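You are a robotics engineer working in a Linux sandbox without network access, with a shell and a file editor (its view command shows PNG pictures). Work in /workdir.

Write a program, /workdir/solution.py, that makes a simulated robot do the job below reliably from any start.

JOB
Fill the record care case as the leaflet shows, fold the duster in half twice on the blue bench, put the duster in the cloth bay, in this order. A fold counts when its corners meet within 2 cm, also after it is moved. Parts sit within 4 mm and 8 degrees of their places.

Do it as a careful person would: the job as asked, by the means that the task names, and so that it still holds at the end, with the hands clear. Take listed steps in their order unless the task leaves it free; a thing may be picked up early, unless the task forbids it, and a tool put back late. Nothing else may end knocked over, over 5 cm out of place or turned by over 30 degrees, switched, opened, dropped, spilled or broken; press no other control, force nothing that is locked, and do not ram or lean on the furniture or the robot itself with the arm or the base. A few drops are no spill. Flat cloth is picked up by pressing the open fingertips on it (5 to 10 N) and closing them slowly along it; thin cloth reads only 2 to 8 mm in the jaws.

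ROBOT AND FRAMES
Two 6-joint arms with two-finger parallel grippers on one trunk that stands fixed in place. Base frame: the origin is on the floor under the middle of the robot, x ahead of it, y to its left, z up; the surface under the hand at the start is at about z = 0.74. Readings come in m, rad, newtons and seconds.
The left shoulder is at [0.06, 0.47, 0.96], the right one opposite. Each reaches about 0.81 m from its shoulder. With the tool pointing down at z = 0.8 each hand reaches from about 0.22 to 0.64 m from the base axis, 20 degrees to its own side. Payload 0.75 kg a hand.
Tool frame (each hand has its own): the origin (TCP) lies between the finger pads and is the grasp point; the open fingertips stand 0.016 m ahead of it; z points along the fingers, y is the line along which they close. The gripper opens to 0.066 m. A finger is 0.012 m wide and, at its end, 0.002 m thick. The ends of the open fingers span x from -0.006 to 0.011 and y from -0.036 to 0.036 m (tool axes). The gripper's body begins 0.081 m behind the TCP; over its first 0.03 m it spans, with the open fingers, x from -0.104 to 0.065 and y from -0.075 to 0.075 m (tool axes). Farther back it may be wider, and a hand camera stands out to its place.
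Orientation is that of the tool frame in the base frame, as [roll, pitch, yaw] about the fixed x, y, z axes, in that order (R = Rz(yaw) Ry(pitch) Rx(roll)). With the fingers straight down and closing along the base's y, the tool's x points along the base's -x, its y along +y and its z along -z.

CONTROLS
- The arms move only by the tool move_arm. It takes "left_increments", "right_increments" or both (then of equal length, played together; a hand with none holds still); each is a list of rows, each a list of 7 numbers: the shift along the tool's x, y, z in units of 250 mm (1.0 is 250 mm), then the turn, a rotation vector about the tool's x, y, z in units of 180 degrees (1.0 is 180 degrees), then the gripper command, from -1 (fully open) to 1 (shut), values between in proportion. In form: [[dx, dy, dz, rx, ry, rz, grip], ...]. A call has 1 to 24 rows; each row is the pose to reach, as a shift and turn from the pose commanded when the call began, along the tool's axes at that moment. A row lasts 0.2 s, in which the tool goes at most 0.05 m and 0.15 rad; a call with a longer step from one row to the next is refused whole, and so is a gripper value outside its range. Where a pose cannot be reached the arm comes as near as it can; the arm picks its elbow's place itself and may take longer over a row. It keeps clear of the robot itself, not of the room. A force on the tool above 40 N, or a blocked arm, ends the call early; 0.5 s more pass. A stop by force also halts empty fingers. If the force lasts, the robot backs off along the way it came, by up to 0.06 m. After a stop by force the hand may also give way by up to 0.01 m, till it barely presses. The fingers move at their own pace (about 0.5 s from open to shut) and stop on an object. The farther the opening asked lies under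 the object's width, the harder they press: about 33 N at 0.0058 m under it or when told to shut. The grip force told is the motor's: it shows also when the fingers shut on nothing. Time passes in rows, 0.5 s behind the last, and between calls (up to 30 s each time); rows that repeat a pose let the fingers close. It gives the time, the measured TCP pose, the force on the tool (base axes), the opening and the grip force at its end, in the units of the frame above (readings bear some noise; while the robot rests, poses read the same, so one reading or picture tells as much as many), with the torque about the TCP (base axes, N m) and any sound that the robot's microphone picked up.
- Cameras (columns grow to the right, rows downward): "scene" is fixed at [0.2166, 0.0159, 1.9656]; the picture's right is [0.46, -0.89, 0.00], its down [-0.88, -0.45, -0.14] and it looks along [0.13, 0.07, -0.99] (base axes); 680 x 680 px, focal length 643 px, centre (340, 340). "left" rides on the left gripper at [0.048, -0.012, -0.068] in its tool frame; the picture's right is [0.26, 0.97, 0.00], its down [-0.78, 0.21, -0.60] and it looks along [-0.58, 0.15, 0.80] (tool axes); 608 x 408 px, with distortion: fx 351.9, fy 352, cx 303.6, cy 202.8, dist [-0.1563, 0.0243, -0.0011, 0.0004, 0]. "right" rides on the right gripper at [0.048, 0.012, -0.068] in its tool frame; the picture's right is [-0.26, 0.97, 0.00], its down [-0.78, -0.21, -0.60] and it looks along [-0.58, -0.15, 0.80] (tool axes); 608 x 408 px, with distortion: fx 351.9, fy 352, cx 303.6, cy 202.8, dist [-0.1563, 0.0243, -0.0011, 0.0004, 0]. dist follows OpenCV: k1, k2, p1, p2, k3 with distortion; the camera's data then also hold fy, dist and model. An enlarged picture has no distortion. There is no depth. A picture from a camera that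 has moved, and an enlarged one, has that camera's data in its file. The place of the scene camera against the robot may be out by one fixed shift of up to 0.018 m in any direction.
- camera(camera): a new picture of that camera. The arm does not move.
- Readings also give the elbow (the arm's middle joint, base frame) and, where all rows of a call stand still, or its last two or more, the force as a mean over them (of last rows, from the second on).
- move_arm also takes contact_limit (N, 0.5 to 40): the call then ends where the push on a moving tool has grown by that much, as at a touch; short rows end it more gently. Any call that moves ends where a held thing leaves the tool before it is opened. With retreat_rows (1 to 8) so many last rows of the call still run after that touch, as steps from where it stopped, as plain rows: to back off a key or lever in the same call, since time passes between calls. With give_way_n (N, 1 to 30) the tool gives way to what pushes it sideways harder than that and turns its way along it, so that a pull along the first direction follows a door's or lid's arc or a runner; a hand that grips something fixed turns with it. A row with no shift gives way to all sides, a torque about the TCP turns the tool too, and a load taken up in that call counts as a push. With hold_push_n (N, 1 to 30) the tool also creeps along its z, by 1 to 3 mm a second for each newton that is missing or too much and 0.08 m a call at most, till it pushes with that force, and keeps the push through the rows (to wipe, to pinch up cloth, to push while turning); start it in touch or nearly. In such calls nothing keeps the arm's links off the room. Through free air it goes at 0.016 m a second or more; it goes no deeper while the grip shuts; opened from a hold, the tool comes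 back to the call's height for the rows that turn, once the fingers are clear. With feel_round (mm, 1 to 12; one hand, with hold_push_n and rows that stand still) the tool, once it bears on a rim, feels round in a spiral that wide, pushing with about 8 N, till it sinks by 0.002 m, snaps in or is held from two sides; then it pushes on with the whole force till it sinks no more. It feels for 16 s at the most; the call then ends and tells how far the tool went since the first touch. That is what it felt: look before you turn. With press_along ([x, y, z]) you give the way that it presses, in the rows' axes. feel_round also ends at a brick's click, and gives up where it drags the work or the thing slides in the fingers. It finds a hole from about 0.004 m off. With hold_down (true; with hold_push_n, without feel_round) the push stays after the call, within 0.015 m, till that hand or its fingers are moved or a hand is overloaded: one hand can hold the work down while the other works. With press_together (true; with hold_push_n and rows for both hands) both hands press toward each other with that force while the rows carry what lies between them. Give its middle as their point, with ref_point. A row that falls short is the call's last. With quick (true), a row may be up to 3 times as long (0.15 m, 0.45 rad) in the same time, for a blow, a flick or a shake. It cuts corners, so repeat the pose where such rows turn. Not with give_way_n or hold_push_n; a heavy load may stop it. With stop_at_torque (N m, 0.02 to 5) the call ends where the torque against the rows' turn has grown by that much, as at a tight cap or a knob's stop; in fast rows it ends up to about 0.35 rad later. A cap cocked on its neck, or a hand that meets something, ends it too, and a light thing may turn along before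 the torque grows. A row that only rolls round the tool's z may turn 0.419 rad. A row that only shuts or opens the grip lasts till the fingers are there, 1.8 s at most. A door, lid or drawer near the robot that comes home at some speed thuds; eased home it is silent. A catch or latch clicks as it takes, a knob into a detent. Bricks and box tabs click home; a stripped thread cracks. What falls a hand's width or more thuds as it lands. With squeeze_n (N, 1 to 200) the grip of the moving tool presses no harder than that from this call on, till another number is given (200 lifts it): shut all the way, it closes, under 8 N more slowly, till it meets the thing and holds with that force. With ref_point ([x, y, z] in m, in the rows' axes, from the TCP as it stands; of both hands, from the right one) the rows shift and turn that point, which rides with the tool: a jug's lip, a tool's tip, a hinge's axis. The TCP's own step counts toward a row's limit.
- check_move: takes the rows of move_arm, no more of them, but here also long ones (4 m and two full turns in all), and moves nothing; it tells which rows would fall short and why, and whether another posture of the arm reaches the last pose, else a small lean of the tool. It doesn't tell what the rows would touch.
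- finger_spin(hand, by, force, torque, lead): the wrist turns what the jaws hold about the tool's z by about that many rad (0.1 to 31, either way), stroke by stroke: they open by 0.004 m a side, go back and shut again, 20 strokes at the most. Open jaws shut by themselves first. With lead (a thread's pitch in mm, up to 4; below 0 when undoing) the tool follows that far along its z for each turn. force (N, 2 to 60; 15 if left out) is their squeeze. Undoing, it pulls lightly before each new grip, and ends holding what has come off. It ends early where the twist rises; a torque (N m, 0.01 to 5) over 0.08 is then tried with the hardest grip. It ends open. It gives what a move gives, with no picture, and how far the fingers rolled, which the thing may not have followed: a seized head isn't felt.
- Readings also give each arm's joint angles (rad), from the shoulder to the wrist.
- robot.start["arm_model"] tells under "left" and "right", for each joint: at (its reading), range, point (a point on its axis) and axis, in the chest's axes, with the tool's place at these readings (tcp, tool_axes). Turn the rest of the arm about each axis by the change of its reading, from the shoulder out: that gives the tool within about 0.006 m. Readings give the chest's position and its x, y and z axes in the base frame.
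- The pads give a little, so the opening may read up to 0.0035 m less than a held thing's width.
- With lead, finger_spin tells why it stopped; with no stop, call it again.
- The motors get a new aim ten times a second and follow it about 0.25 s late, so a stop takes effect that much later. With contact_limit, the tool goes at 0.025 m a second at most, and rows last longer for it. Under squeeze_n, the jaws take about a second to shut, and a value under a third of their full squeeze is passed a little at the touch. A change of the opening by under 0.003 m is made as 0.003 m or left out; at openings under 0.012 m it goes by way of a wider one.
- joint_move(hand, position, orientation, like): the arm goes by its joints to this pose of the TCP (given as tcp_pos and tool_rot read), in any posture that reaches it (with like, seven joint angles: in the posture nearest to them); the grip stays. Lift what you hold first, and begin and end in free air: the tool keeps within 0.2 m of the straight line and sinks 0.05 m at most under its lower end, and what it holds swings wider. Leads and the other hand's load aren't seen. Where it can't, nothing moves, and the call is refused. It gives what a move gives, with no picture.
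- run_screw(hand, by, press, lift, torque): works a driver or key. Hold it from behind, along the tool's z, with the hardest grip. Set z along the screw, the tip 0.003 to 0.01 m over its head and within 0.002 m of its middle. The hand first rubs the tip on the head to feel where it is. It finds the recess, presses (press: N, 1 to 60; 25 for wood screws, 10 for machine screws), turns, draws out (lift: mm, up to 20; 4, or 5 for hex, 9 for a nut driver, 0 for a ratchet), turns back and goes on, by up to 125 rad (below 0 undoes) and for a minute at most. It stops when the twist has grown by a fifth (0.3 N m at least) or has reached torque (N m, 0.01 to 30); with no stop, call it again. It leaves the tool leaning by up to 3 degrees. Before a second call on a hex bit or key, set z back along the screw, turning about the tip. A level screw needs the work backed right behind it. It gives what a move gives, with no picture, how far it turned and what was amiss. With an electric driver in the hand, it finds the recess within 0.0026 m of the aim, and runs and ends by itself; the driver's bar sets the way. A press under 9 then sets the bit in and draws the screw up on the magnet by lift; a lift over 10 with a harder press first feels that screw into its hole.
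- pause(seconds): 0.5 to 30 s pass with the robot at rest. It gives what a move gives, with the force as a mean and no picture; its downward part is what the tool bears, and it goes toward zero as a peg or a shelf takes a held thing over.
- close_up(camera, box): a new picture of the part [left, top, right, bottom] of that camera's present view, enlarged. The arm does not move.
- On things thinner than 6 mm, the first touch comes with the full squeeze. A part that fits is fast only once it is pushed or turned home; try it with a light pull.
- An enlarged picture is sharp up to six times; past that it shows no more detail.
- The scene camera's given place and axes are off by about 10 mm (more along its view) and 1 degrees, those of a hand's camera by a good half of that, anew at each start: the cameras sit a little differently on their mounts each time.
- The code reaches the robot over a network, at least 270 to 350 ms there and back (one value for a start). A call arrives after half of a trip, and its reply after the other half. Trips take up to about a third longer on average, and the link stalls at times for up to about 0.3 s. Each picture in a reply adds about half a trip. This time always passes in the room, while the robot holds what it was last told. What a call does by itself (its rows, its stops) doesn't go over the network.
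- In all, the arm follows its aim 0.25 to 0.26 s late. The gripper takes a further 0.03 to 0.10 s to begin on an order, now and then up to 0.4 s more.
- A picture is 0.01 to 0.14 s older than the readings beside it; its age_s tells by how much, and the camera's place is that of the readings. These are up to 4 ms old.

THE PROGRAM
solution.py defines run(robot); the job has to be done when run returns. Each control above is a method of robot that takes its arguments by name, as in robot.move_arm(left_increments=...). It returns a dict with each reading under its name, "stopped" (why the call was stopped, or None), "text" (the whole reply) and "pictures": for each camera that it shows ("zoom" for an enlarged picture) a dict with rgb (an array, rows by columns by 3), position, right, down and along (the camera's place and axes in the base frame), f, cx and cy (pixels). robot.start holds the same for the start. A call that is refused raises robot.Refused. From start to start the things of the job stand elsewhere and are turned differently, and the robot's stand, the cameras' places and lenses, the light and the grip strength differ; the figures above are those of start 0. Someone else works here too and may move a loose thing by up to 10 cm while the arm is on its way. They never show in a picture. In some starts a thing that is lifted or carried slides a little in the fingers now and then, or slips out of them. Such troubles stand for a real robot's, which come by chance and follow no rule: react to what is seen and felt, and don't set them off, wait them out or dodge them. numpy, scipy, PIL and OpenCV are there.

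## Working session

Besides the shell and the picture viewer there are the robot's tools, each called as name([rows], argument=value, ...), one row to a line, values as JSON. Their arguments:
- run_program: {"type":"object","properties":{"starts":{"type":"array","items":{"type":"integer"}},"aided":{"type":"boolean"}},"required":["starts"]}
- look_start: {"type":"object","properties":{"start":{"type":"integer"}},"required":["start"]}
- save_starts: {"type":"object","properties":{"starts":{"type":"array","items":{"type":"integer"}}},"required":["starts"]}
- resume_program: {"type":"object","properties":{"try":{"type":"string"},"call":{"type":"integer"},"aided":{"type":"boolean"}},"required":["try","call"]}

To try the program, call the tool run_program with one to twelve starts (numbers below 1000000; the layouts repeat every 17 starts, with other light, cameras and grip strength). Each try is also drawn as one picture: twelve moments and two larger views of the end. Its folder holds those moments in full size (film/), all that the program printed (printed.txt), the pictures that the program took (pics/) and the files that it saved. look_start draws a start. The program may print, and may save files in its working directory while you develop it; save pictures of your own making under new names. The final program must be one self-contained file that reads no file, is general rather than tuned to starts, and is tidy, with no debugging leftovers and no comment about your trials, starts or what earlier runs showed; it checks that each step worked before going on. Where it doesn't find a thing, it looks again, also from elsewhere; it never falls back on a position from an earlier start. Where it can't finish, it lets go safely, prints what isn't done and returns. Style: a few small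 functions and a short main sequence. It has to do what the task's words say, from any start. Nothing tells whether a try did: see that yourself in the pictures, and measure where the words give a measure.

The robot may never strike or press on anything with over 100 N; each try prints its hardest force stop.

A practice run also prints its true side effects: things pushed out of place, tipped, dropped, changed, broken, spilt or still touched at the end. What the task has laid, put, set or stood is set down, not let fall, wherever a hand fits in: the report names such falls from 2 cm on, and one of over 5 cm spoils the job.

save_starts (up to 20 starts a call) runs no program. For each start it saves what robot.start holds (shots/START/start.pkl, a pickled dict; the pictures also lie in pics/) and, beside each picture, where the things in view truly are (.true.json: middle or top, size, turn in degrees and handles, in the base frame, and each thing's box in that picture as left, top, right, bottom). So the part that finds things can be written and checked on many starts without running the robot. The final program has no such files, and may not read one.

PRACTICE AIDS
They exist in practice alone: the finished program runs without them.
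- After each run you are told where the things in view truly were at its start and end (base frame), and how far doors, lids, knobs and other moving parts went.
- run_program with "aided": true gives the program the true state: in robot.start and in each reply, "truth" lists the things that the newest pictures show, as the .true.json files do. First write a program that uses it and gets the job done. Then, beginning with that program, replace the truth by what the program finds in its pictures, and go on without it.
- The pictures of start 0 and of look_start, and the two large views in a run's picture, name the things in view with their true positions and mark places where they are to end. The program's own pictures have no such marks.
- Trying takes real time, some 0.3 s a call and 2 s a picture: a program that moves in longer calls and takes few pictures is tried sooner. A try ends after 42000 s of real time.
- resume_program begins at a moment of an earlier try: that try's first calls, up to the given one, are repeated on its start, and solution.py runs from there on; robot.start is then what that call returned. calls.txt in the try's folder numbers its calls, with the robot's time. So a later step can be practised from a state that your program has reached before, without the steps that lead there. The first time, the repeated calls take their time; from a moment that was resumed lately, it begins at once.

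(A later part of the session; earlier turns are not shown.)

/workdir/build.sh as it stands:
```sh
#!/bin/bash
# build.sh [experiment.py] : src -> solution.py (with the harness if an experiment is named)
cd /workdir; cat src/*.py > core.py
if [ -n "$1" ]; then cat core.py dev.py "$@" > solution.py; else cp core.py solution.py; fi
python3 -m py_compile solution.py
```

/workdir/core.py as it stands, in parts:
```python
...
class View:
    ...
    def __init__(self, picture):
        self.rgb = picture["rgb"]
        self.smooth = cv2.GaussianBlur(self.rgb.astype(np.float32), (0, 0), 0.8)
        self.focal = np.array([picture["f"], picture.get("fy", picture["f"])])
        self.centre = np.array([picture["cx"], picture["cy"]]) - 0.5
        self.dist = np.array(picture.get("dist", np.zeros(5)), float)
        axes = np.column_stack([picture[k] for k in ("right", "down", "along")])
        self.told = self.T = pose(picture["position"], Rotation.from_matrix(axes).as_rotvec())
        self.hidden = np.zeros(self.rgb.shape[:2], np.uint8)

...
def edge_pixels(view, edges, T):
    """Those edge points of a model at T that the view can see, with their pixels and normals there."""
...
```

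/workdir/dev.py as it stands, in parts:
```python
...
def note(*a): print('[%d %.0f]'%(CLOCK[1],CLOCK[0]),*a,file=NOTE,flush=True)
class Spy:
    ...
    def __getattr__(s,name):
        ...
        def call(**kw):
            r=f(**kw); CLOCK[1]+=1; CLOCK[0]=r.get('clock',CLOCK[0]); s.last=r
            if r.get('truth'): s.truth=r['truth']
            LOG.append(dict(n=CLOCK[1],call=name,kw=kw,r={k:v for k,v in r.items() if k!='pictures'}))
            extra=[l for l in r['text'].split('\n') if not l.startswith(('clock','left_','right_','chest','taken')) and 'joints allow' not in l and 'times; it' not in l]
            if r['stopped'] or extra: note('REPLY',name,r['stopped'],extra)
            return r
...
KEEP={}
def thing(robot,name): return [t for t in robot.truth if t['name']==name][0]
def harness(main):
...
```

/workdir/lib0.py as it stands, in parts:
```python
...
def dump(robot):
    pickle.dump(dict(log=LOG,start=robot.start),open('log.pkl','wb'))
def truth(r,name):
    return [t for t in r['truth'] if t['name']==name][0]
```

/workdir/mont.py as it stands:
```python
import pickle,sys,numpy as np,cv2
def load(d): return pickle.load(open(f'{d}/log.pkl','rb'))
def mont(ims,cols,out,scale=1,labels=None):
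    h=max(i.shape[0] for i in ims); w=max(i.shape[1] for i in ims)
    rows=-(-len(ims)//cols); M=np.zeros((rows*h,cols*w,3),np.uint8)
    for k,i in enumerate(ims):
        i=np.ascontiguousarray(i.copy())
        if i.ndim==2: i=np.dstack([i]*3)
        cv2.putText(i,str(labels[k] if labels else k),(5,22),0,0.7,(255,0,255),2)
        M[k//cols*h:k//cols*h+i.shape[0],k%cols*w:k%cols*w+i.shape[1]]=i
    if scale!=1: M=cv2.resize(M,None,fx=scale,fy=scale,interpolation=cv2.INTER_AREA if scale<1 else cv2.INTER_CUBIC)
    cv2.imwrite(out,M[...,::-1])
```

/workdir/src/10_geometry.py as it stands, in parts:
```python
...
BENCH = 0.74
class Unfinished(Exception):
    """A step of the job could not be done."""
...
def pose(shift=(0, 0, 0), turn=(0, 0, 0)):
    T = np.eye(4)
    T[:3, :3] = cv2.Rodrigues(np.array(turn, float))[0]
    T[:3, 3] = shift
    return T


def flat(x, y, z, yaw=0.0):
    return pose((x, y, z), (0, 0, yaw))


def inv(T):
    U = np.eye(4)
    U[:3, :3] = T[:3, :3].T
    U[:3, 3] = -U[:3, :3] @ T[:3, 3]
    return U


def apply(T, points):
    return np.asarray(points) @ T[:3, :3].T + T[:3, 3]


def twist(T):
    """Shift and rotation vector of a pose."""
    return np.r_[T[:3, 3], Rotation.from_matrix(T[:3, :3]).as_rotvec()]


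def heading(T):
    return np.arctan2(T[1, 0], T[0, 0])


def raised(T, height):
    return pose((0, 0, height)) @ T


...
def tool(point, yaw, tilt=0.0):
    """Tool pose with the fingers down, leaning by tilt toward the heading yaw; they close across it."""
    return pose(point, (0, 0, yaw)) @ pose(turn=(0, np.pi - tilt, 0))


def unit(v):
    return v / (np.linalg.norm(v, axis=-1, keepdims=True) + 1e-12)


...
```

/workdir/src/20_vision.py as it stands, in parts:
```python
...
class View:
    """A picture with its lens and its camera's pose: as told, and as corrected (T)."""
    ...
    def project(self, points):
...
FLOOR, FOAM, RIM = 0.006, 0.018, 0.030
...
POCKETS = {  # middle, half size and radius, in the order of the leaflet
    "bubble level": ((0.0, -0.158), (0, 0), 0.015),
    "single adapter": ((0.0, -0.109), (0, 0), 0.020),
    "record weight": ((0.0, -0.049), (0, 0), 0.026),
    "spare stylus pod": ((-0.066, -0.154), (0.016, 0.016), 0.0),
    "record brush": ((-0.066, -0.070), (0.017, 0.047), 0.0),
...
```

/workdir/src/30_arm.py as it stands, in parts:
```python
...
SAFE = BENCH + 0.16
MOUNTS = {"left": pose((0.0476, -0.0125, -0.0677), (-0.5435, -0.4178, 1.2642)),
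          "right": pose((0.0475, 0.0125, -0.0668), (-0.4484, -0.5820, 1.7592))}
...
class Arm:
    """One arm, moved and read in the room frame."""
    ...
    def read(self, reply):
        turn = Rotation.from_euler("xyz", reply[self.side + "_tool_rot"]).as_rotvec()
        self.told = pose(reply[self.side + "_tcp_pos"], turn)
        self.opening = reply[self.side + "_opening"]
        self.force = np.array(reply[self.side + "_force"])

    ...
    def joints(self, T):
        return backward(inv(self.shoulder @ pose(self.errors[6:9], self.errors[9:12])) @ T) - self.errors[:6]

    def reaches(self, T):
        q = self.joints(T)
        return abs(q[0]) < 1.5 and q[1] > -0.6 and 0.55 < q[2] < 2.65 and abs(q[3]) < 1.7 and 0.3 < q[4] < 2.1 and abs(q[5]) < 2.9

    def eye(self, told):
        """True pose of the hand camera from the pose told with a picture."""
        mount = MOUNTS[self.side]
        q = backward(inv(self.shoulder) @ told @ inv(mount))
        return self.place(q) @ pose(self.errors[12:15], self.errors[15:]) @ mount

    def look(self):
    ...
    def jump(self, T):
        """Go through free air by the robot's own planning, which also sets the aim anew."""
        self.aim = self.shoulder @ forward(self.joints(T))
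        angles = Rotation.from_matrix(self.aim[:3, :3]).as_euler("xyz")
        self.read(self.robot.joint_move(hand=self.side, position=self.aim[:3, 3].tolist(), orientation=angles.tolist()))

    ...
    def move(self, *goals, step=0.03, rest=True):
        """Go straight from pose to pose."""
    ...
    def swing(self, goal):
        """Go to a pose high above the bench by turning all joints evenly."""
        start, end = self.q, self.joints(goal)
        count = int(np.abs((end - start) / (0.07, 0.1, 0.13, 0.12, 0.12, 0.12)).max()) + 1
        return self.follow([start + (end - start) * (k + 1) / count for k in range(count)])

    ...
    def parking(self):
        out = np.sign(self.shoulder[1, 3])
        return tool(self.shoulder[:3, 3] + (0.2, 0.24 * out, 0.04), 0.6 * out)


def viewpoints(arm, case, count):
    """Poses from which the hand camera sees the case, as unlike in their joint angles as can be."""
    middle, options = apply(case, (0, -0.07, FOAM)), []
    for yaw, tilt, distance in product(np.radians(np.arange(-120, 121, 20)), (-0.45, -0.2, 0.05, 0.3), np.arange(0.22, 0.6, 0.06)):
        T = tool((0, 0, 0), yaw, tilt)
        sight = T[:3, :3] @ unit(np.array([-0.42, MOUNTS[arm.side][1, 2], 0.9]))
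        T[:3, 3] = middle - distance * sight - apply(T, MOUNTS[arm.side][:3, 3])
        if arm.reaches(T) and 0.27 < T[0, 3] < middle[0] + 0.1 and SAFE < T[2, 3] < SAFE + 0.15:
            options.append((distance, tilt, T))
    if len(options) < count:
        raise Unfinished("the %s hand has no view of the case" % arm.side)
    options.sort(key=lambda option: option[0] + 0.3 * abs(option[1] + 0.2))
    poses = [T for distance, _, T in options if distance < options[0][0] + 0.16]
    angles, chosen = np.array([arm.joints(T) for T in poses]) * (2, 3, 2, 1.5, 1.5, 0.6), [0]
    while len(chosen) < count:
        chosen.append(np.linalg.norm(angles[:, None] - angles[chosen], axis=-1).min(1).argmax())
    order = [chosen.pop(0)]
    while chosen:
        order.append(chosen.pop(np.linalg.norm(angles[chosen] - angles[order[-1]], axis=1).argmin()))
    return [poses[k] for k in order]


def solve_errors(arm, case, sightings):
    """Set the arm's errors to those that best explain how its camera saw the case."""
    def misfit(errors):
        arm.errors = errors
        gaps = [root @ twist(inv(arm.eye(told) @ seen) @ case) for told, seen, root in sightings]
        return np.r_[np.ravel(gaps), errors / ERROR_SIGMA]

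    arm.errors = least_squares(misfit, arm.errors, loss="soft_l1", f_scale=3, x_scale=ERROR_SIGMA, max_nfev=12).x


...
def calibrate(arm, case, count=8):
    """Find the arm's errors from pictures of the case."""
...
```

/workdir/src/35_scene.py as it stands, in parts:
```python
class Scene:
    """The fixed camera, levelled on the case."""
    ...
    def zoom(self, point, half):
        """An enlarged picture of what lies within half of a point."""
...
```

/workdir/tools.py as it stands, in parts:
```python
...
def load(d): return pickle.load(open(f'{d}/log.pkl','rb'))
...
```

View /workdir/v/a.png

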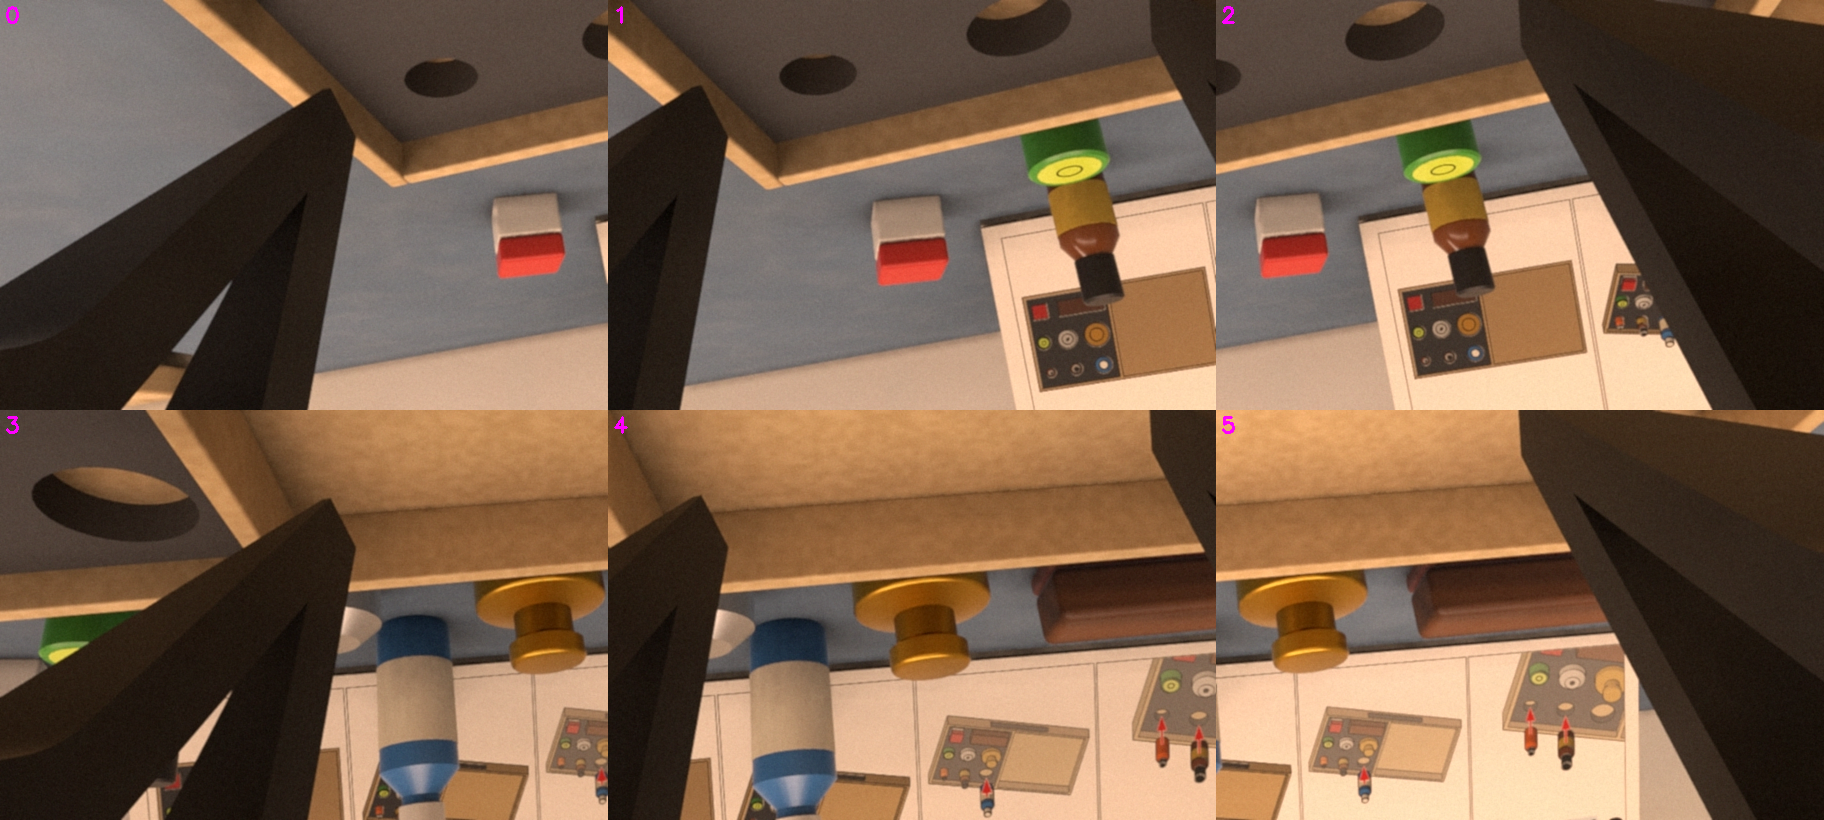

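View /workdir/v/b.png

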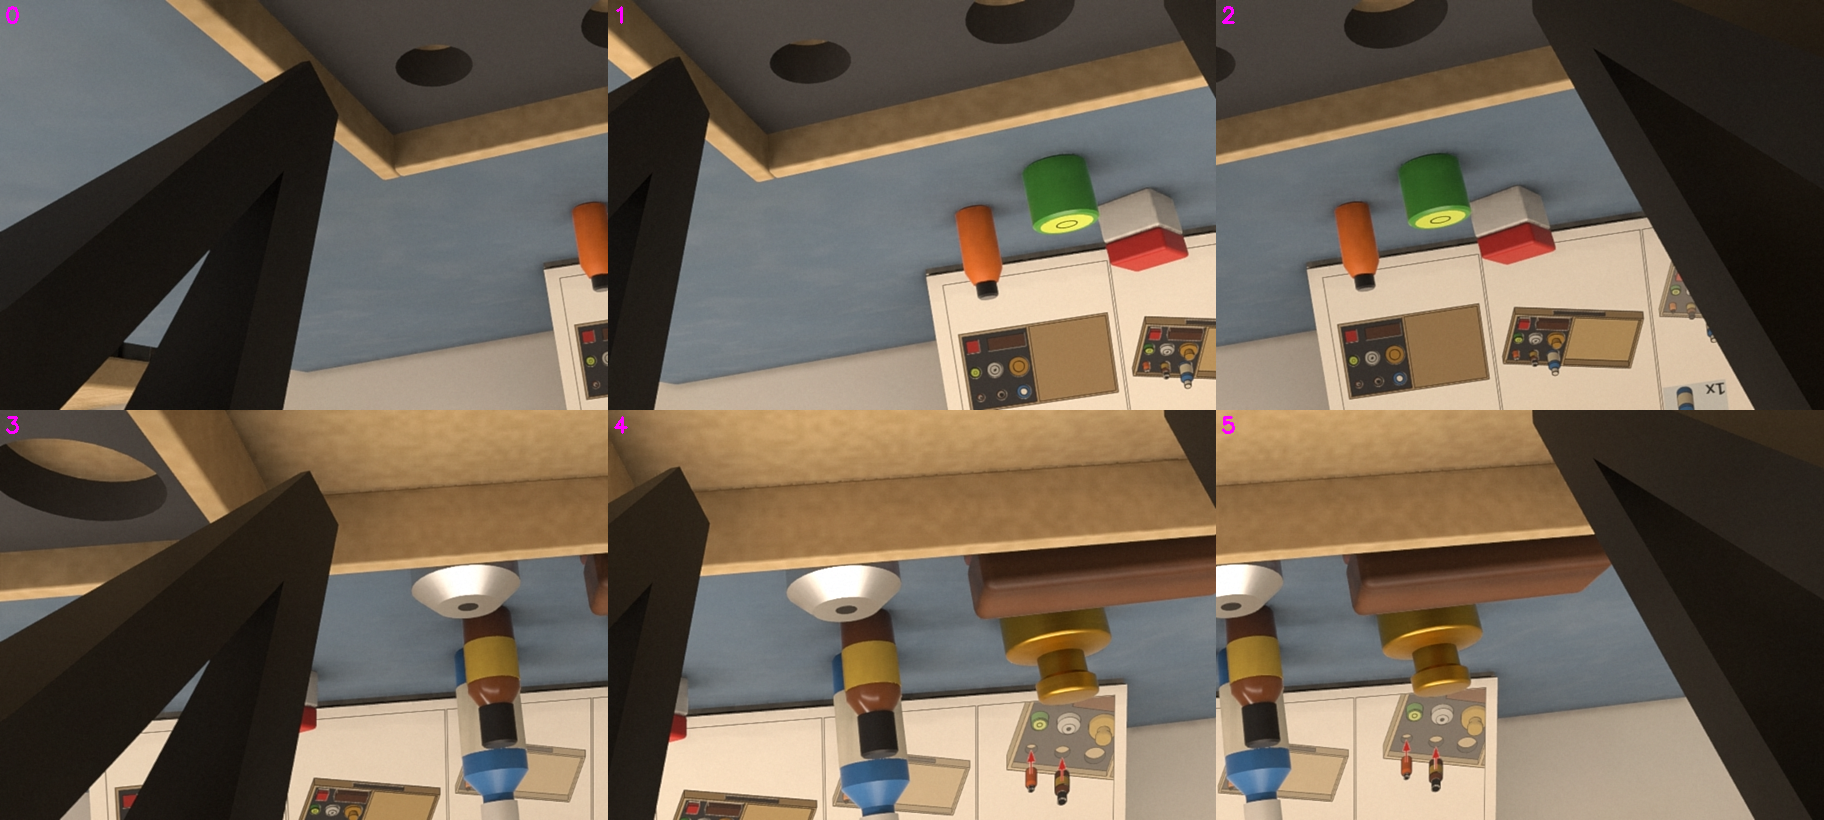

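```bash
cd /workdir && python3 - <<'EOF'
import re
s=open('src/30_arm.py').read()
a=s.index('def viewpoints'); b=s.index('def solve_errors')
new='''def viewpoints(arm, case, count):
    """Poses from which the hand camera sees the case, as unlike in their joint angles as can be."""
    mount, options = MOUNTS[arm.side][:3, 3], []
    middle, sight = apply(case, (0, -0.07, FOAM)), unit(np.array([-0.42, mount[1], 0.9]))
    for yaw, tilt, roll in product(np.radians(np.arange(-120, 121, 10)), np.arange(-0.45, 0.7, 0.18), (-0.35, 0, 0.35)):
        turned = tool((0, 0, 0), yaw, tilt) @ pose(turn=roll * sight)
        for distance in np.arange(0.22, 0.8, 0.06):
            T = pose(middle - apply(turned, mount + distance * sight)) @ turned
            if 0.25 < T[0, 3] < middle[0] + 0.1 and SAFE < T[2, 3] < SAFE + 0.2 and arm.reaches(T):
                options.append((distance + 0.1 * abs(tilt + 0.2), T))
    if len(options) < count:
        raise Unfinished("the %s hand has no view of the case" % arm.side)
    options.sort(key=lambda option: option[0])
    poses = [T for cost, T in options if cost < options[0][0] + 0.18]
    angles, chosen = np.array([arm.joints(T) for T in poses]) * (2, 3, 2, 1.5, 1.5, 0.6), [0]
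    while len(chosen) < count:
        chosen.append(np.linalg.norm(angles[:, None] - angles[chosen], axis=-1).min(1).argmax())
    order = [chosen.pop(0)]
    while chosen:
        order.append(chosen.pop(np.linalg.norm(angles[chosen] - angles[order[-1]], axis=1).argmin()))
    return [poses[k] for k in order]


'''
open('src/30_arm.py','w').write(s[:a]+new+s[b:])
EOF
./build.sh && python3 - <<'EOF'
from tools import *
import time
class Rb: pass
for n in (0,7):
    rb=Rb(); rb.start=pickle.load(open(f'shots/{n}/start.pkl','rb'))
    for side in ('left','right'):
        a=Arm(rb,side); t=time.time()
        ps=viewpoints(a,flat(0.4,-0.155-0.2*(n==7),BENCH),8); print(n,side,time.time()-t)
        for T in ps: print(T[:3,3].round(2),np.degrees(a.joints(T)).round())
EOF
python3 - <<'EOF'
import json,numpy as np
sh={'L':np.array([.06,.47]),'R':np.array([.06,-.47])}
for n in range(17):
    th={t['name']:t for t in json.load(open(f'/workdir/shots/{n}/pics/000_scene.true.json'))['things']}
    s=''
    for k in ('bubble level','single adapter','record weight','spare stylus pod','record brush','stylus fluid bottle','stylus brush','wash bottle'):
        if k not in th: s+='    --    '; continue
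        c=np.array(th[k]['centre'][:2]); s+=' %2.0f/%2.0f'%tuple(100*np.linalg.norm(c-sh[a]) for a in 'RL')
        if k in('record brush','spare stylus pod'):
            y=th[k]['yaw']; m=180 if k=='record brush' else 90
            s+='(%3.0f %3.0f)'%tuple((y-np.degrees(np.arctan2(*(c-sh[a])[::-1]))+m/2)%m-m/2 for a in 'RL')
    cs=np.array([t['centre'][:2] for k,t in th.items() if 'size' in t and 'centre' in t and k not in('record care case','record brush') and 'leaf' not in k]); rs=np.array([t['size'][0]/2 for k,t in th.items() if 'size' in t and 'centre' in t and k not in('record care case','record brush') and 'leaf' not in k])
    D=np.linalg.norm(cs[:,None]-cs,axis=-1)-rs[:,None]-rs+np.eye(len(cs))
    print('%2d'%n,s,' mingap %.0f'%(D.min()*1000), [ (k,t['centre'],t['yaw']) for k,t in th.items() if 'leaf' in k])
EOF
```

```text
0 left 0.16335654258728027
[ 0.36 -0.08  0.97] [-63.  48.  34.   6.  80.  23.]
[0.34 0.01 1.05] [-54.  29.  53. -13.  85.  -2.]
[0.47 0.04 0.92] [-35.  47.  52. -38.  77.  58.]
[0.47 0.09 0.96] [-32.  27.  80. -38.  55. 101.]
[0.32 0.05 1.  ] [-51.  12.  90. -20.  57.  10.]
[0.26 0.07 0.95] [-60.   1. 119. -21.  24.   1.]
[0.28 0.01 0.93] [-70.  14. 107.  33.  27. -20.]
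[ 0.26 -0.04  0.97] [-76.  24.  78.  22.  59. -18.]
0 right 0.21396851539611816
[ 0.4  -0.21  0.96] [ 31.  11.  98.  15.  64. 126.]
[ 0.26 -0.09  0.93] [ 72.  26.  81. -22.  87. 126.]
[ 0.3  -0.01  0.97] [ 72.  51.  32. -25. 112. 151.]
[ 0.41 -0.2   1.08] [ 48.  25.  56. -24. 110. -69.]
[ 0.38 -0.31  1.06] [ 31.  -3.  93.  -9.  87. -58.]
[ 0.27 -0.31  0.97] [ 46. -24. 134. -15.  57.   6.]
[ 0.26 -0.42  0.97] [-14. -32. 142.  30.  69. -58.]
[ 0.49 -0.44  0.97] [  -9.   18.   87.   28.   82. -141.]
7 left 0.15891766548156738
[ 0.36 -0.16  0.93] [-64.  52.  41.  -2.  49.  33.]
[ 0.28 -0.19  0.93] [-77.  55.  35.  22.  58.  -8.]
[ 0.25 -0.13  0.95] [-75.  36.  64.  12.  46. -21.]
[ 0.28 -0.07  0.99] [-70.  23.  81.  13.  39.   8.]
[ 0.29 -0.06  0.98] [-62.  23.  82. -20.  41.   4.]
[ 0.41 -0.05  0.99] [-51.  34.  63. -21.  50.  63.]
[ 0.42 -0.05  0.98] [-45.  46.  42. -33.  73.  34.]
[ 0.29 -0.06  1.08] [-62.  29.  49. -12.  77.  -8.]
7 right 0.22673416137695312
[ 0.4  -0.41  0.96] [  1.   0. 111.  17.  69.  96.]
[ 0.29 -0.46  0.92] [ 11. -30. 147. -12.  46.  -8.]
[ 0.26 -0.56  0.94] [ -47.  -30.  148.   32.   57. -120.]
[ 0.43 -0.54  0.92] [ -20.    9.  108.   21.   66. -146.]
[ 0.42 -0.42  1.08] [ 18.  13.  73. -19. 112. -46.]
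[ 0.5  -0.64  0.97] [ -29.   38.   53.   18.  108. -136.]
[ 0.46 -0.2   0.97] [ 39.  49.  34. -15. 119. 145.]
[ 0.26 -0.29  0.93] [ 63. -10. 132. -31.  64. 145.]
 0  65/88 58/79 62/75 59/98( 28   6) 70/67( 23 -70) 61/84 56/86 70/86  mingap 18 []
 1  64/89 59/77 69/78 53/88(-12 -22) 71/69(-88  -4) 58/89 49/97 67/85  mingap 25 []
 2  64/88 58/82 73/76 57/90( -2 -16) 70/69( 49 -46) 68/84 53/97 65/78  mingap 32 []
 3  54/89 57/83 65/74 58/97(-13 -34) 74/69( 45 -53) 60/90 51/94 64/83  mingap 32 []
 4  53/89 58/81 71/78 61/92( 13  -4) 67/68( 38 -53) 72/90 55/95 67/86  mingap 26 []
 5  60/90 60/80 64/74 60/99( 25   2) 74/66( 60 -35) 65/93 51/94 66/86  mingap 30 []
 6  59/90 60/80 71/77 55/85(  9   1) 65/71( 39 -53) 68/92 52/92 69/84  mingap 31 []
 7  55/107 51/92 63/89 63/108( 24  -6) 54/84( 65 -33) 59/95 59/113 65/99  mingap 31 []
 8  54/87 58/80 62/74 58/97(-33  37) 70/69( 46 -49) 59/90 46/95 65/83  mingap 26 []
 9  53/89 59/77 71/79 60/100(-35  31) 73/65( 55 -39) 69/93 58/85 65/85  mingap 46 []
10  54/86 65/85 62/75 57/96(-21 -41) 70/65( 45 -46) 59/90 44/94 68/80  mingap 29 []
11  52/89 58/81 62/74 58/94( 23   5) 70/67( 44 -50) 62/88 53/96 65/82  mingap 28 [('leaflet', [0.796, -0.204, 0.873], -75.0)]
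12  52/87 57/81 70/78 60/97(-12 -32) 75/65( 36 -59) 59/89 63/91 65/85  mingap 21 []
13  52/89 57/83 64/74 63/97(-35  33) 70/68( 40 -54) 61/89 48/96 69/81  mingap 37 []
14  54/87 60/82 62/74 58/96(-31  40) 69/67( 30 -62) 59/91 49/95 70/77  mingap 24 []
15  64/88 58/80 67/76 58/96( 10  -9) 73/69( 75 -23) 59/89 49/94 62/72  mingap 22 []
16  54/89 59/78 70/78 60/95(-43  28) 73/66( 70 -26) 59/87 55/97 67/85  mingap 36 [('leaflet', [0.79, -0.204, 0.873], -88.0)]
```

```bash
cd /workdir && cat >> dev.py <<'EOF'
import os, hashlib
def setup(robot,sides=('left','right')):
    """park, find the case, calibrate (cached between dev runs)"""
    arms={s:Arm(robot,s) for s in ('left','right')}
    for a in arms.values(): a.jump(a.parking())
    S=Scene(robot); KEEP['case']=S.case; note('case',S.case[:3,3],heading(S.case))
    key=hashlib.md5(repr((robot.start['right_tcp_pos'],robot.start['left_tcp_pos'],robot.start['pictures']['scene']['f'])).encode()).hexdigest()[:8]
    for s in sides:
        a=arms[s]; f='/workdir/cache/%s_%s.pkl'%(key,s)
        if os.path.exists(f):
            e,c=pickle.load(open(f,'rb')); a.errors=e
            D=twist(inv(a.shoulder)@S.case@inv(c)@a.shoulder@pose(e[6:9],e[9:12])); a.errors[6:12]=D
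        else:
            calibrate(a,S.case); a.swing(a.parking())
            try: pickle.dump((a.errors,S.case),open(f,'wb'))
            except Exception as ex: note('no cache',ex)
        note(s,np.degrees(a.errors[:6]),a.errors[6:9]*1000,np.degrees(a.errors[9:12]),a.errors[12:15]*1000,np.degrees(a.errors[15:])); KEEP[s]=a.errors
    return S,arms['left'],arms['right']
def room(robot,S):
    """true base frame -> room frame"""
    c=thing(robot,'record care case'); return S.case@inv(flat(*c['centre'][:2],BENCH,np.radians(c['yaw']+90)))
EOF
mkdir -p cache; chmod 777 cache
cat > e6.py <<'EOF'
def main(robot):
    S,L,R=setup(robot)
    S.whole_again=robot.camera(camera='scene'); W=room(robot,S); truth={t['name']:t for t in robot.truth}; KEEP['parts']={}; KEEP['shots']=[]
    for name in POCKETS:
        t=truth[name]; P=W@flat(*t['centre'][:2],BENCH,np.radians(t['yaw'])); KEEP['parts'][name]=P
        mid=apply(P,(0,0,t['size'][2]/2)); az=np.arctan2(*(mid-R.shoulder[:3,3])[1::-1])
        mount=MOUNTS['right'][:3,3]; sight=unit(np.array([-0.42,mount[1],0.9]))
        for dyaw,tilt,dist in ((0.0,0.5,0.27),(0.5,0.25,0.25),(-0.5,0.25,0.25)):
            U=tool((0,0,0),az+dyaw,tilt); T=pose(mid-apply(U,mount+dist*sight))@U
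            if not R.reaches(T) or T[2,3]<BENCH+0.125 or T[0,3]>0.58: note('skip',name,dyaw,T[:3,3]); continue
            R.swing(raised(T,0.03)); R.move(T); robot.pause(seconds=0.5); v=R.look(); c=v.project(mid); h=352*max(t['size'])/dist*0.7+8
            z=View(robot.close_up(camera='right',box=np.r_[c-h*np.array([1.49,1]),c+h*np.array([1.49,1])].round().astype(int).tolist())['pictures']['zoom']); z.T=R.eye(z.told)
            KEEP['shots'].append((name,z.n))
    R.swing(R.parking())
    for y in (-0.1,0.12): S.zoom(apply(S.case,(0.21,y,0.02)),0.15)
run=harness(main)
EOF
./build.sh e6.py
```

```text
(no output)
```

run_program(starts=[9,7], aided=true)

```text
start 9: the program ran to its end; ended at 108 s after 44 calls; force stops 0; side effects: none; picture: runs/010_start9/film.png
truly, at the start (base frame, m): wash bottle middle [0.633, -0.164, 0.788], turned -69.0 degrees; stylus fluid bottle middle [0.695, -0.207, 0.771], turned -76.0 degrees; stylus brush middle [0.576, -0.209, 0.761], turned -60.0 degrees; record weight middle [0.642, -0.058, 0.762], turned -104.0 degrees; single adapter middle [0.543, -0.126, 0.754], turned -114.0 degrees; bubble level middle [0.549, -0.278, 0.753], turned -62.0 degrees; record brush middle [0.564, 0.064, 0.755], turned -78.0 degrees; spare stylus pod middle [0.644, -0.343, 0.756], turned -113.0 degrees; duster middle [0.47, 0.271, 0.742], its own corners [[0.301, 0.39, 0.741], [0.341, 0.115, 0.741], [0.637, 0.146, 0.741], [0.594, 0.438, 0.741]], 98% lying open; blue bench top [0.625, 0.1, 0.74], turned -90.0 degrees; cloth bay top [0.4, -0.071, 0.746], turned -90.0 degrees
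truly, at the end (base frame, m): wash bottle middle [0.633, -0.164, 0.788], turned -69.0 degrees; stylus fluid bottle middle [0.695, -0.207, 0.771], turned -76.0 degrees; stylus brush middle [0.576, -0.209, 0.761], turned -60.0 degrees; record weight middle [0.642, -0.058, 0.762], turned -104.0 degrees; single adapter middle [0.543, -0.126, 0.754], turned -114.0 degrees; bubble level middle [0.549, -0.278, 0.753], turned -62.0 degrees; record brush middle [0.564, 0.064, 0.755], turned -78.0 degrees; spare stylus pod middle [0.644, -0.343, 0.756], turned -113.0 degrees; duster middle [0.47, 0.271, 0.742], its own corners [[0.301, 0.39, 0.741], [0.341, 0.115, 0.741], [0.637, 0.146, 0.741], [0.594, 0.438, 0.741]], 98% lying open; blue bench top [0.625, 0.1, 0.74], turned -90.0 degrees; cloth bay top [0.4, -0.071, 0.746], turned -90.0 degrees
ain
    S.whole_again=robot.camera(camera='scene'); W=room(robot,S); truth={t['name']:t for t in robot.truth}; KEEP['parts']={}; KEEP['shots']=[]
                                                  ~~~~^^^^^^^^^
  File "solution.py", line 554, in room
    c=thing(robot,'record care case'); return S.case@inv(flat(*c['centre'][:2],BENCH,np.radians(c['yaw']+90)))
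  File "solution.py", line 524, in thing
    def thing(robot,name): return [t for t in robot.truth if t['name']==name][0]
                                  ~~~~~~~~~~~~~~~~~~~~~~~~~~~~~~~~~~~~~~~~~~~^^^
IndexError: list index out of range

start 7: the program ran to its end; ended at 111 s after 44 calls; force stops 0; side effects: none; picture: runs/010_start7/film.png
truly, at the start (base frame, m): wash bottle middle [0.683, -0.301, 0.788], turned -70.0 degrees; stylus fluid bottle middle [0.623, -0.301, 0.771], turned -59.0 degrees; stylus brush middle [0.65, -0.492, 0.761], turned -99.0 degrees; record weight middle [0.635, -0.212, 0.762], turned -78.0 degrees; single adapter middle [0.541, -0.311, 0.754], turned -95.0 degrees; bubble level middle [0.613, -0.451, 0.753], turned -89.0 degrees; record brush middle [0.543, -0.22, 0.755], turned -88.0 degrees; spare stylus pod middle [0.684, -0.413, 0.756], turned -61.0 degrees; duster middle [0.47, 0.071, 0.742], its own corners [[0.301, 0.19, 0.741], [0.341, -0.085, 0.741], [0.637, -0.054, 0.741], [0.594, 0.238, 0.741]], 98% lying open; blue bench top [0.625, -0.1, 0.74], turned -90.0 degrees; cloth bay top [0.4, -0.271, 0.746], turned -90.0 degrees; record care case middle [0.4, -0.355, 0.755], turned -90.0 degrees
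truly, at the end (base frame, m): wash bottle middle [0.683, -0.301, 0.788], turned -70.0 degrees; stylus fluid bottle middle [0.623, -0.301, 0.771], turned -59.0 degrees; stylus brush middle [0.65, -0.492, 0.761], turned -99.0 degrees; record weight middle [0.635, -0.212, 0.762], turned -78.0 degrees; single adapter middle [0.541, -0.311, 0.754], turned -95.0 degrees; bubble level middle [0.613, -0.451, 0.753], turned -89.0 degrees; record brush middle [0.543, -0.22, 0.755], turned -88.0 degrees; spare stylus pod middle [0.684, -0.413, 0.756], turned -61.0 degrees; duster middle [0.47, 0.071, 0.742], its own corners [[0.301, 0.19, 0.741], [0.341, -0.085, 0.741], [0.637, -0.054, 0.741], [0.594, 0.238, 0.741]], 98% lying open; blue bench top [0.625, -0.1, 0.74], turned -90.0 degrees; cloth bay top [0.4, -0.271, 0.746], turned -90.0 degrees
ain
    S.whole_again=robot.camera(camera='scene'); W=room(robot,S); truth={t['name']:t for t in robot.truth}; KEEP['parts']={}; KEEP['shots']=[]
                                                  ~~~~^^^^^^^^^
  File "solution.py", line 554, in room
    c=thing(robot,'record care case'); return S.case@inv(flat(*c['centre'][:2],BENCH,np.radians(c['yaw']+90)))
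  File "solution.py", line 524, in thing
    def thing(robot,name): return [t for t in robot.truth if t['name']==name][0]
                                  ~~~~~~~~~~~~~~~~~~~~~~~~~~~~~~~~~~~~~~~~~~~^^^
IndexError: list index out of range
```

```bash
cd /workdir && cat runs/010_start9/notes.txt runs/010_start7/notes.txt | cut -c1-200 | grep -v '^ '; ls cache; python3 - <<'EOF'
s=open('dev.py').read()
s=s.replace("""c=thing(robot,'record care case'); return S.case@inv(flat(*c['centre'][:2],BENCH,np.radians(c['yaw']+90)))""","""c=thing(robot,'cloth bay'); return S.case@inv(flat(*c['top'][:2],BENCH,np.radians(c['yaw']+90))@pose((0,-0.084,0)))""")
s=s.replace("if r.get('truth'): s.truth=r['truth']","if r.get('truth'): s.truth=list({t['name']:t for t in (s.truth or [])+r['truth']}.values())")
open('dev.py','w').write(s)
from tools import *
D=load('runs/010_start7'); print([[t['name'][:8] for t in l['r'].get('truth',[])] for l in D['log'][-2:]])
EOF
./build.sh e6.py
```

```text
[4 4] case [ 0.3855 -0.1295  0.74  ] 0.008814778775282731
[23 52] left [ 0.4306 -0.1376 -0.0305 -1.8942  1.9778 -0.9321] [-14.1392  24.7272  -0.3497] [0.118 0.167 0.774] [ 2.9818 -0.5708 -6.8156] [ 0.6204 -0.0226 -0.0181]
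[43 107] right [ 0.2817  0.2229 -0.5139 -1.0969 -0.9684 -0.4394] [-17.5013  23.6688   0.4909] [-0.1112 -0.0972  0.5031] [ 4.5819  1.9817 -5.9609] [-0.6226 -0.1172 -0.0088]
[44 107] Traceback (most recent call last):
IndexError: list index out of range

[44 107] cpu 5.620456782
[4 6] case [ 0.3833 -0.3241  0.74  ] 0.000469476087864027
[23 49] left [ 0.3519 -1.0781  0.0206 -1.2711  1.4143  0.2758] [-19.6463  30.4246   0.147 ] [0.5476 0.7782 0.6301] [ 0.4605  2.8781 -1.7591] [0.0872 0.2925 0.0054]
[43 111] right [-0.129   0.1057 -0.1212  1.0843 -1.5601  2.5009] [-22.9949  30.1515   0.5768] [ 0.0779 -0.1618 -0.2296] [-1.0296 -2.3205 -2.2948] [-0.0983 -0.3348  0.0471]
[44 111] Traceback (most recent call last):
IndexError: list index out of range

[44 111] cpu 5.710825136
35c838e6_left.pkl
35c838e6_right.pkl
c07b699d_left.pkl
c07b699d_right.pkl
[['wash bot', 'stylus f', 'stylus b', 'record w', 'single a', 'bubble l', 'record b', 'spare st', 'duster', 'blue ben', 'cloth ba'], ['wash bot', 'stylus f', 'stylus b', 'record w', 'single a', 'bubble l', 'record b', 'spare st', 'duster', 'blue ben', 'cloth ba']]
```

run_program(starts=[9,7], aided=true)

```text
start 9: the program ran to its end; ended at 145 s after 94 calls; force stops 0; side effects: none; picture: runs/011_start9/film.png
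truly, at the start (base frame, m): wash bottle middle [0.633, -0.164, 0.788], turned -69.0 degrees; stylus fluid bottle middle [0.695, -0.207, 0.771], turned -76.0 degrees; stylus brush middle [0.576, -0.209, 0.761], turned -60.0 degrees; record weight middle [0.642, -0.058, 0.762], turned -104.0 degrees; single adapter middle [0.543, -0.126, 0.754], turned -114.0 degrees; bubble level middle [0.549, -0.278, 0.753], turned -62.0 degrees; record brush middle [0.564, 0.064, 0.755], turned -78.0 degrees; spare stylus pod middle [0.644, -0.343, 0.756], turned -113.0 degrees; duster middle [0.47, 0.271, 0.742], its own corners [[0.301, 0.39, 0.741], [0.341, 0.115, 0.741], [0.637, 0.146, 0.741], [0.594, 0.438, 0.741]], 98% lying open; blue bench top [0.625, 0.1, 0.74], turned -90.0 degrees; cloth bay top [0.4, -0.071, 0.746], turned -90.0 degrees
truly, at the end (base frame, m): wash bottle middle [0.633, -0.164, 0.788], turned -69.0 degrees; stylus fluid bottle middle [0.695, -0.207, 0.771], turned -76.0 degrees; stylus brush middle [0.576, -0.209, 0.761], turned -60.0 degrees; record weight middle [0.642, -0.058, 0.762], turned -104.0 degrees; single adapter middle [0.543, -0.126, 0.754], turned -114.0 degrees; bubble level middle [0.549, -0.278, 0.753], turned -62.0 degrees; record brush middle [0.564, 0.064, 0.755], turned -78.0 degrees; spare stylus pod middle [0.644, -0.343, 0.756], turned -113.0 degrees; duster middle [0.47, 0.271, 0.742], its own corners [[0.301, 0.39, 0.741], [0.341, 0.115, 0.741], [0.637, 0.146, 0.741], [0.594, 0.438, 0.741]], 98% lying open; blue bench top [0.625, 0.1, 0.74], turned -90.0 degrees; cloth bay top [0.4, -0.071, 0.746], turned -90.0 degrees

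start 7: the program ran to its end; ended at 174 s after 118 calls; force stops 0; side effects: none; picture: runs/011_start7/film.png
truly, at the start (base frame, m): wash bottle middle [0.683, -0.301, 0.788], turned -70.0 degrees; stylus fluid bottle middle [0.623, -0.301, 0.771], turned -59.0 degrees; stylus brush middle [0.65, -0.492, 0.761], turned -99.0 degrees; record weight middle [0.635, -0.212, 0.762], turned -78.0 degrees; single adapter middle [0.541, -0.311, 0.754], turned -95.0 degrees; bubble level middle [0.613, -0.451, 0.753], turned -89.0 degrees; record brush middle [0.543, -0.22, 0.755], turned -88.0 degrees; spare stylus pod middle [0.684, -0.413, 0.756], turned -61.0 degrees; duster middle [0.47, 0.071, 0.742], its own corners [[0.301, 0.19, 0.741], [0.341, -0.085, 0.741], [0.637, -0.054, 0.741], [0.594, 0.238, 0.741]], 98% lying open; blue bench top [0.625, -0.1, 0.74], turned -90.0 degrees; cloth bay top [0.4, -0.271, 0.746], turned -90.0 degrees; record care case middle [0.4, -0.355, 0.755], turned -90.0 degrees
truly, at the end (base frame, m): wash bottle middle [0.683, -0.301, 0.788], turned -70.0 degrees; stylus fluid bottle middle [0.623, -0.301, 0.771], turned -59.0 degrees; stylus brush middle [0.65, -0.492, 0.761], turned -99.0 degrees; record weight middle [0.635, -0.212, 0.762], turned -78.0 degrees; single adapter middle [0.541, -0.311, 0.754], turned -95.0 degrees; bubble level middle [0.613, -0.451, 0.753], turned -89.0 degrees; record brush middle [0.543, -0.22, 0.755], turned -88.0 degrees; spare stylus pod middle [0.684, -0.413, 0.756], turned -61.0 degrees; duster middle [0.47, 0.071, 0.742], its own corners [[0.301, 0.19, 0.741], [0.341, -0.085, 0.741], [0.637, -0.054, 0.741], [0.594, 0.238, 0.741]], 98% lying open; blue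 bench top [0.625, -0.1, 0.74], turned -90.0 degrees; cloth bay top [0.4, -0.271, 0.746], turned -90.0 degrees
```

```bash
cd /workdir && cat > tools.py <<'EOF'
import pickle,glob,json,cv2,numpy as np,os
from mont import mont
from core import *
np.set_printoptions(precision=4,suppress=True,linewidth=200)
def rd(pat): return sorted(glob.glob(f'/workdir/runs/{pat}*'))
_L={}
def load(d):
    if d not in _L: _L[d]=pickle.load(open(f'{d}/log.pkl','rb'))
    return _L[d]
_M={}
def view(d,n):
    D=load(d); v=[v for v in D['views'] if v['n']==n][0]
    if d not in _M:
        fs=[f for f in sorted(glob.glob(f'{d}/pics/*.json')) if not f.endswith('true.json') and not os.path.basename(f).startswith('000')]
        fs.sort(key=lambda f:int(os.path.basename(f).split('_')[0])); _M[d]=[(f,json.load(open(f))) for f in fs]
    for f,m in _M[d]:
        if np.allclose(m['position'],v['meta']['position']) and abs(m['cx']-v['meta']['cx'])<1e-3 and abs(m['cy']-v['meta']['cy'])<1e-3 and m.get('age_s')==v['meta'].get('age_s'): break
    else: raise KeyError(n)
    V=View(dict(v['meta'],rgb=cv2.imread(f[:-5]+'.png')[...,::-1].copy())); V.T=v['T']; V.n=n; V.file=f
    V.hidden=np.unpackbits(v['hidden'])[:V.hidden.size].reshape(V.hidden.shape); return V
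def dots(im,px,col=(0,255,0),r=10):
    for p in px: cv2.circle(im,tuple(np.clip(np.round(p*16),-1e5,1e5).astype(int).tolist()),r,col,-1,cv2.LINE_AA,4)
    return im
def overlay(v,edges,T,im=None,col=(0,255,0),r=10):
    im=np.ascontiguousarray(v.rgb.copy()) if im is None else im
    cs,_=cv2.findContours(v.hidden,0,1); cv2.drawContours(im,cs,-1,(255,0,0),1)
    return dots(im,edge_pixels(v,edges,T)[1],col,r)
EOF
python3 - <<'EOF'
from tools import *
ims=[];lab=[]
for d in rd('011_'):
    D=load(d); print([s for s in D['keep']['shots']])
for name in POCKETS:
    k=0
    for d in rd('011_'):
        for nm,n in load(d)['keep']['shots']:
            if nm==name and k<4:
                ims.append(view(d,n).rgb[::-1,::-1][:,100:508]); lab.append(d[-1]+':'+str(n)); k+=1
    ims+=[np.zeros((10,10,3),np.uint8)]*(4-k); lab+=['']*(4-k)
mont(ims[:16],4,'v/a.png',labels=lab[:16]); mont(ims[16:],4,'v/b.png',labels=lab[16:])
EOF
```

```text
[('bubble level', 10), ('bubble level', 15), ('bubble level', 20), ('single adapter', 25), ('single adapter', 30), ('single adapter', 35), ('record weight', 40), ('record weight', 45), ('record weight', 50), ('spare stylus pod', 55), ('spare stylus pod', 60), ('record brush', 65), ('record brush', 70), ('record brush', 75), ('stylus fluid bottle', 80), ('stylus fluid bottle', 85), ('stylus fluid bottle', 90), ('stylus brush', 95), ('stylus brush', 100), ('stylus brush', 105), ('wash bottle', 110), ('wash bottle', 115)]
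[('bubble level', 10), ('bubble level', 15), ('bubble level', 20), ('single adapter', 25), ('single adapter', 30), ('single adapter', 35), ('record weight', 40), ('spare stylus pod', 45), ('spare stylus pod', 50), ('spare stylus pod', 55), ('record brush', 60), ('stylus fluid bottle', 65), ('stylus brush', 70), ('stylus brush', 75), ('stylus brush', 80), ('wash bottle', 85), ('wash bottle', 90)]
```

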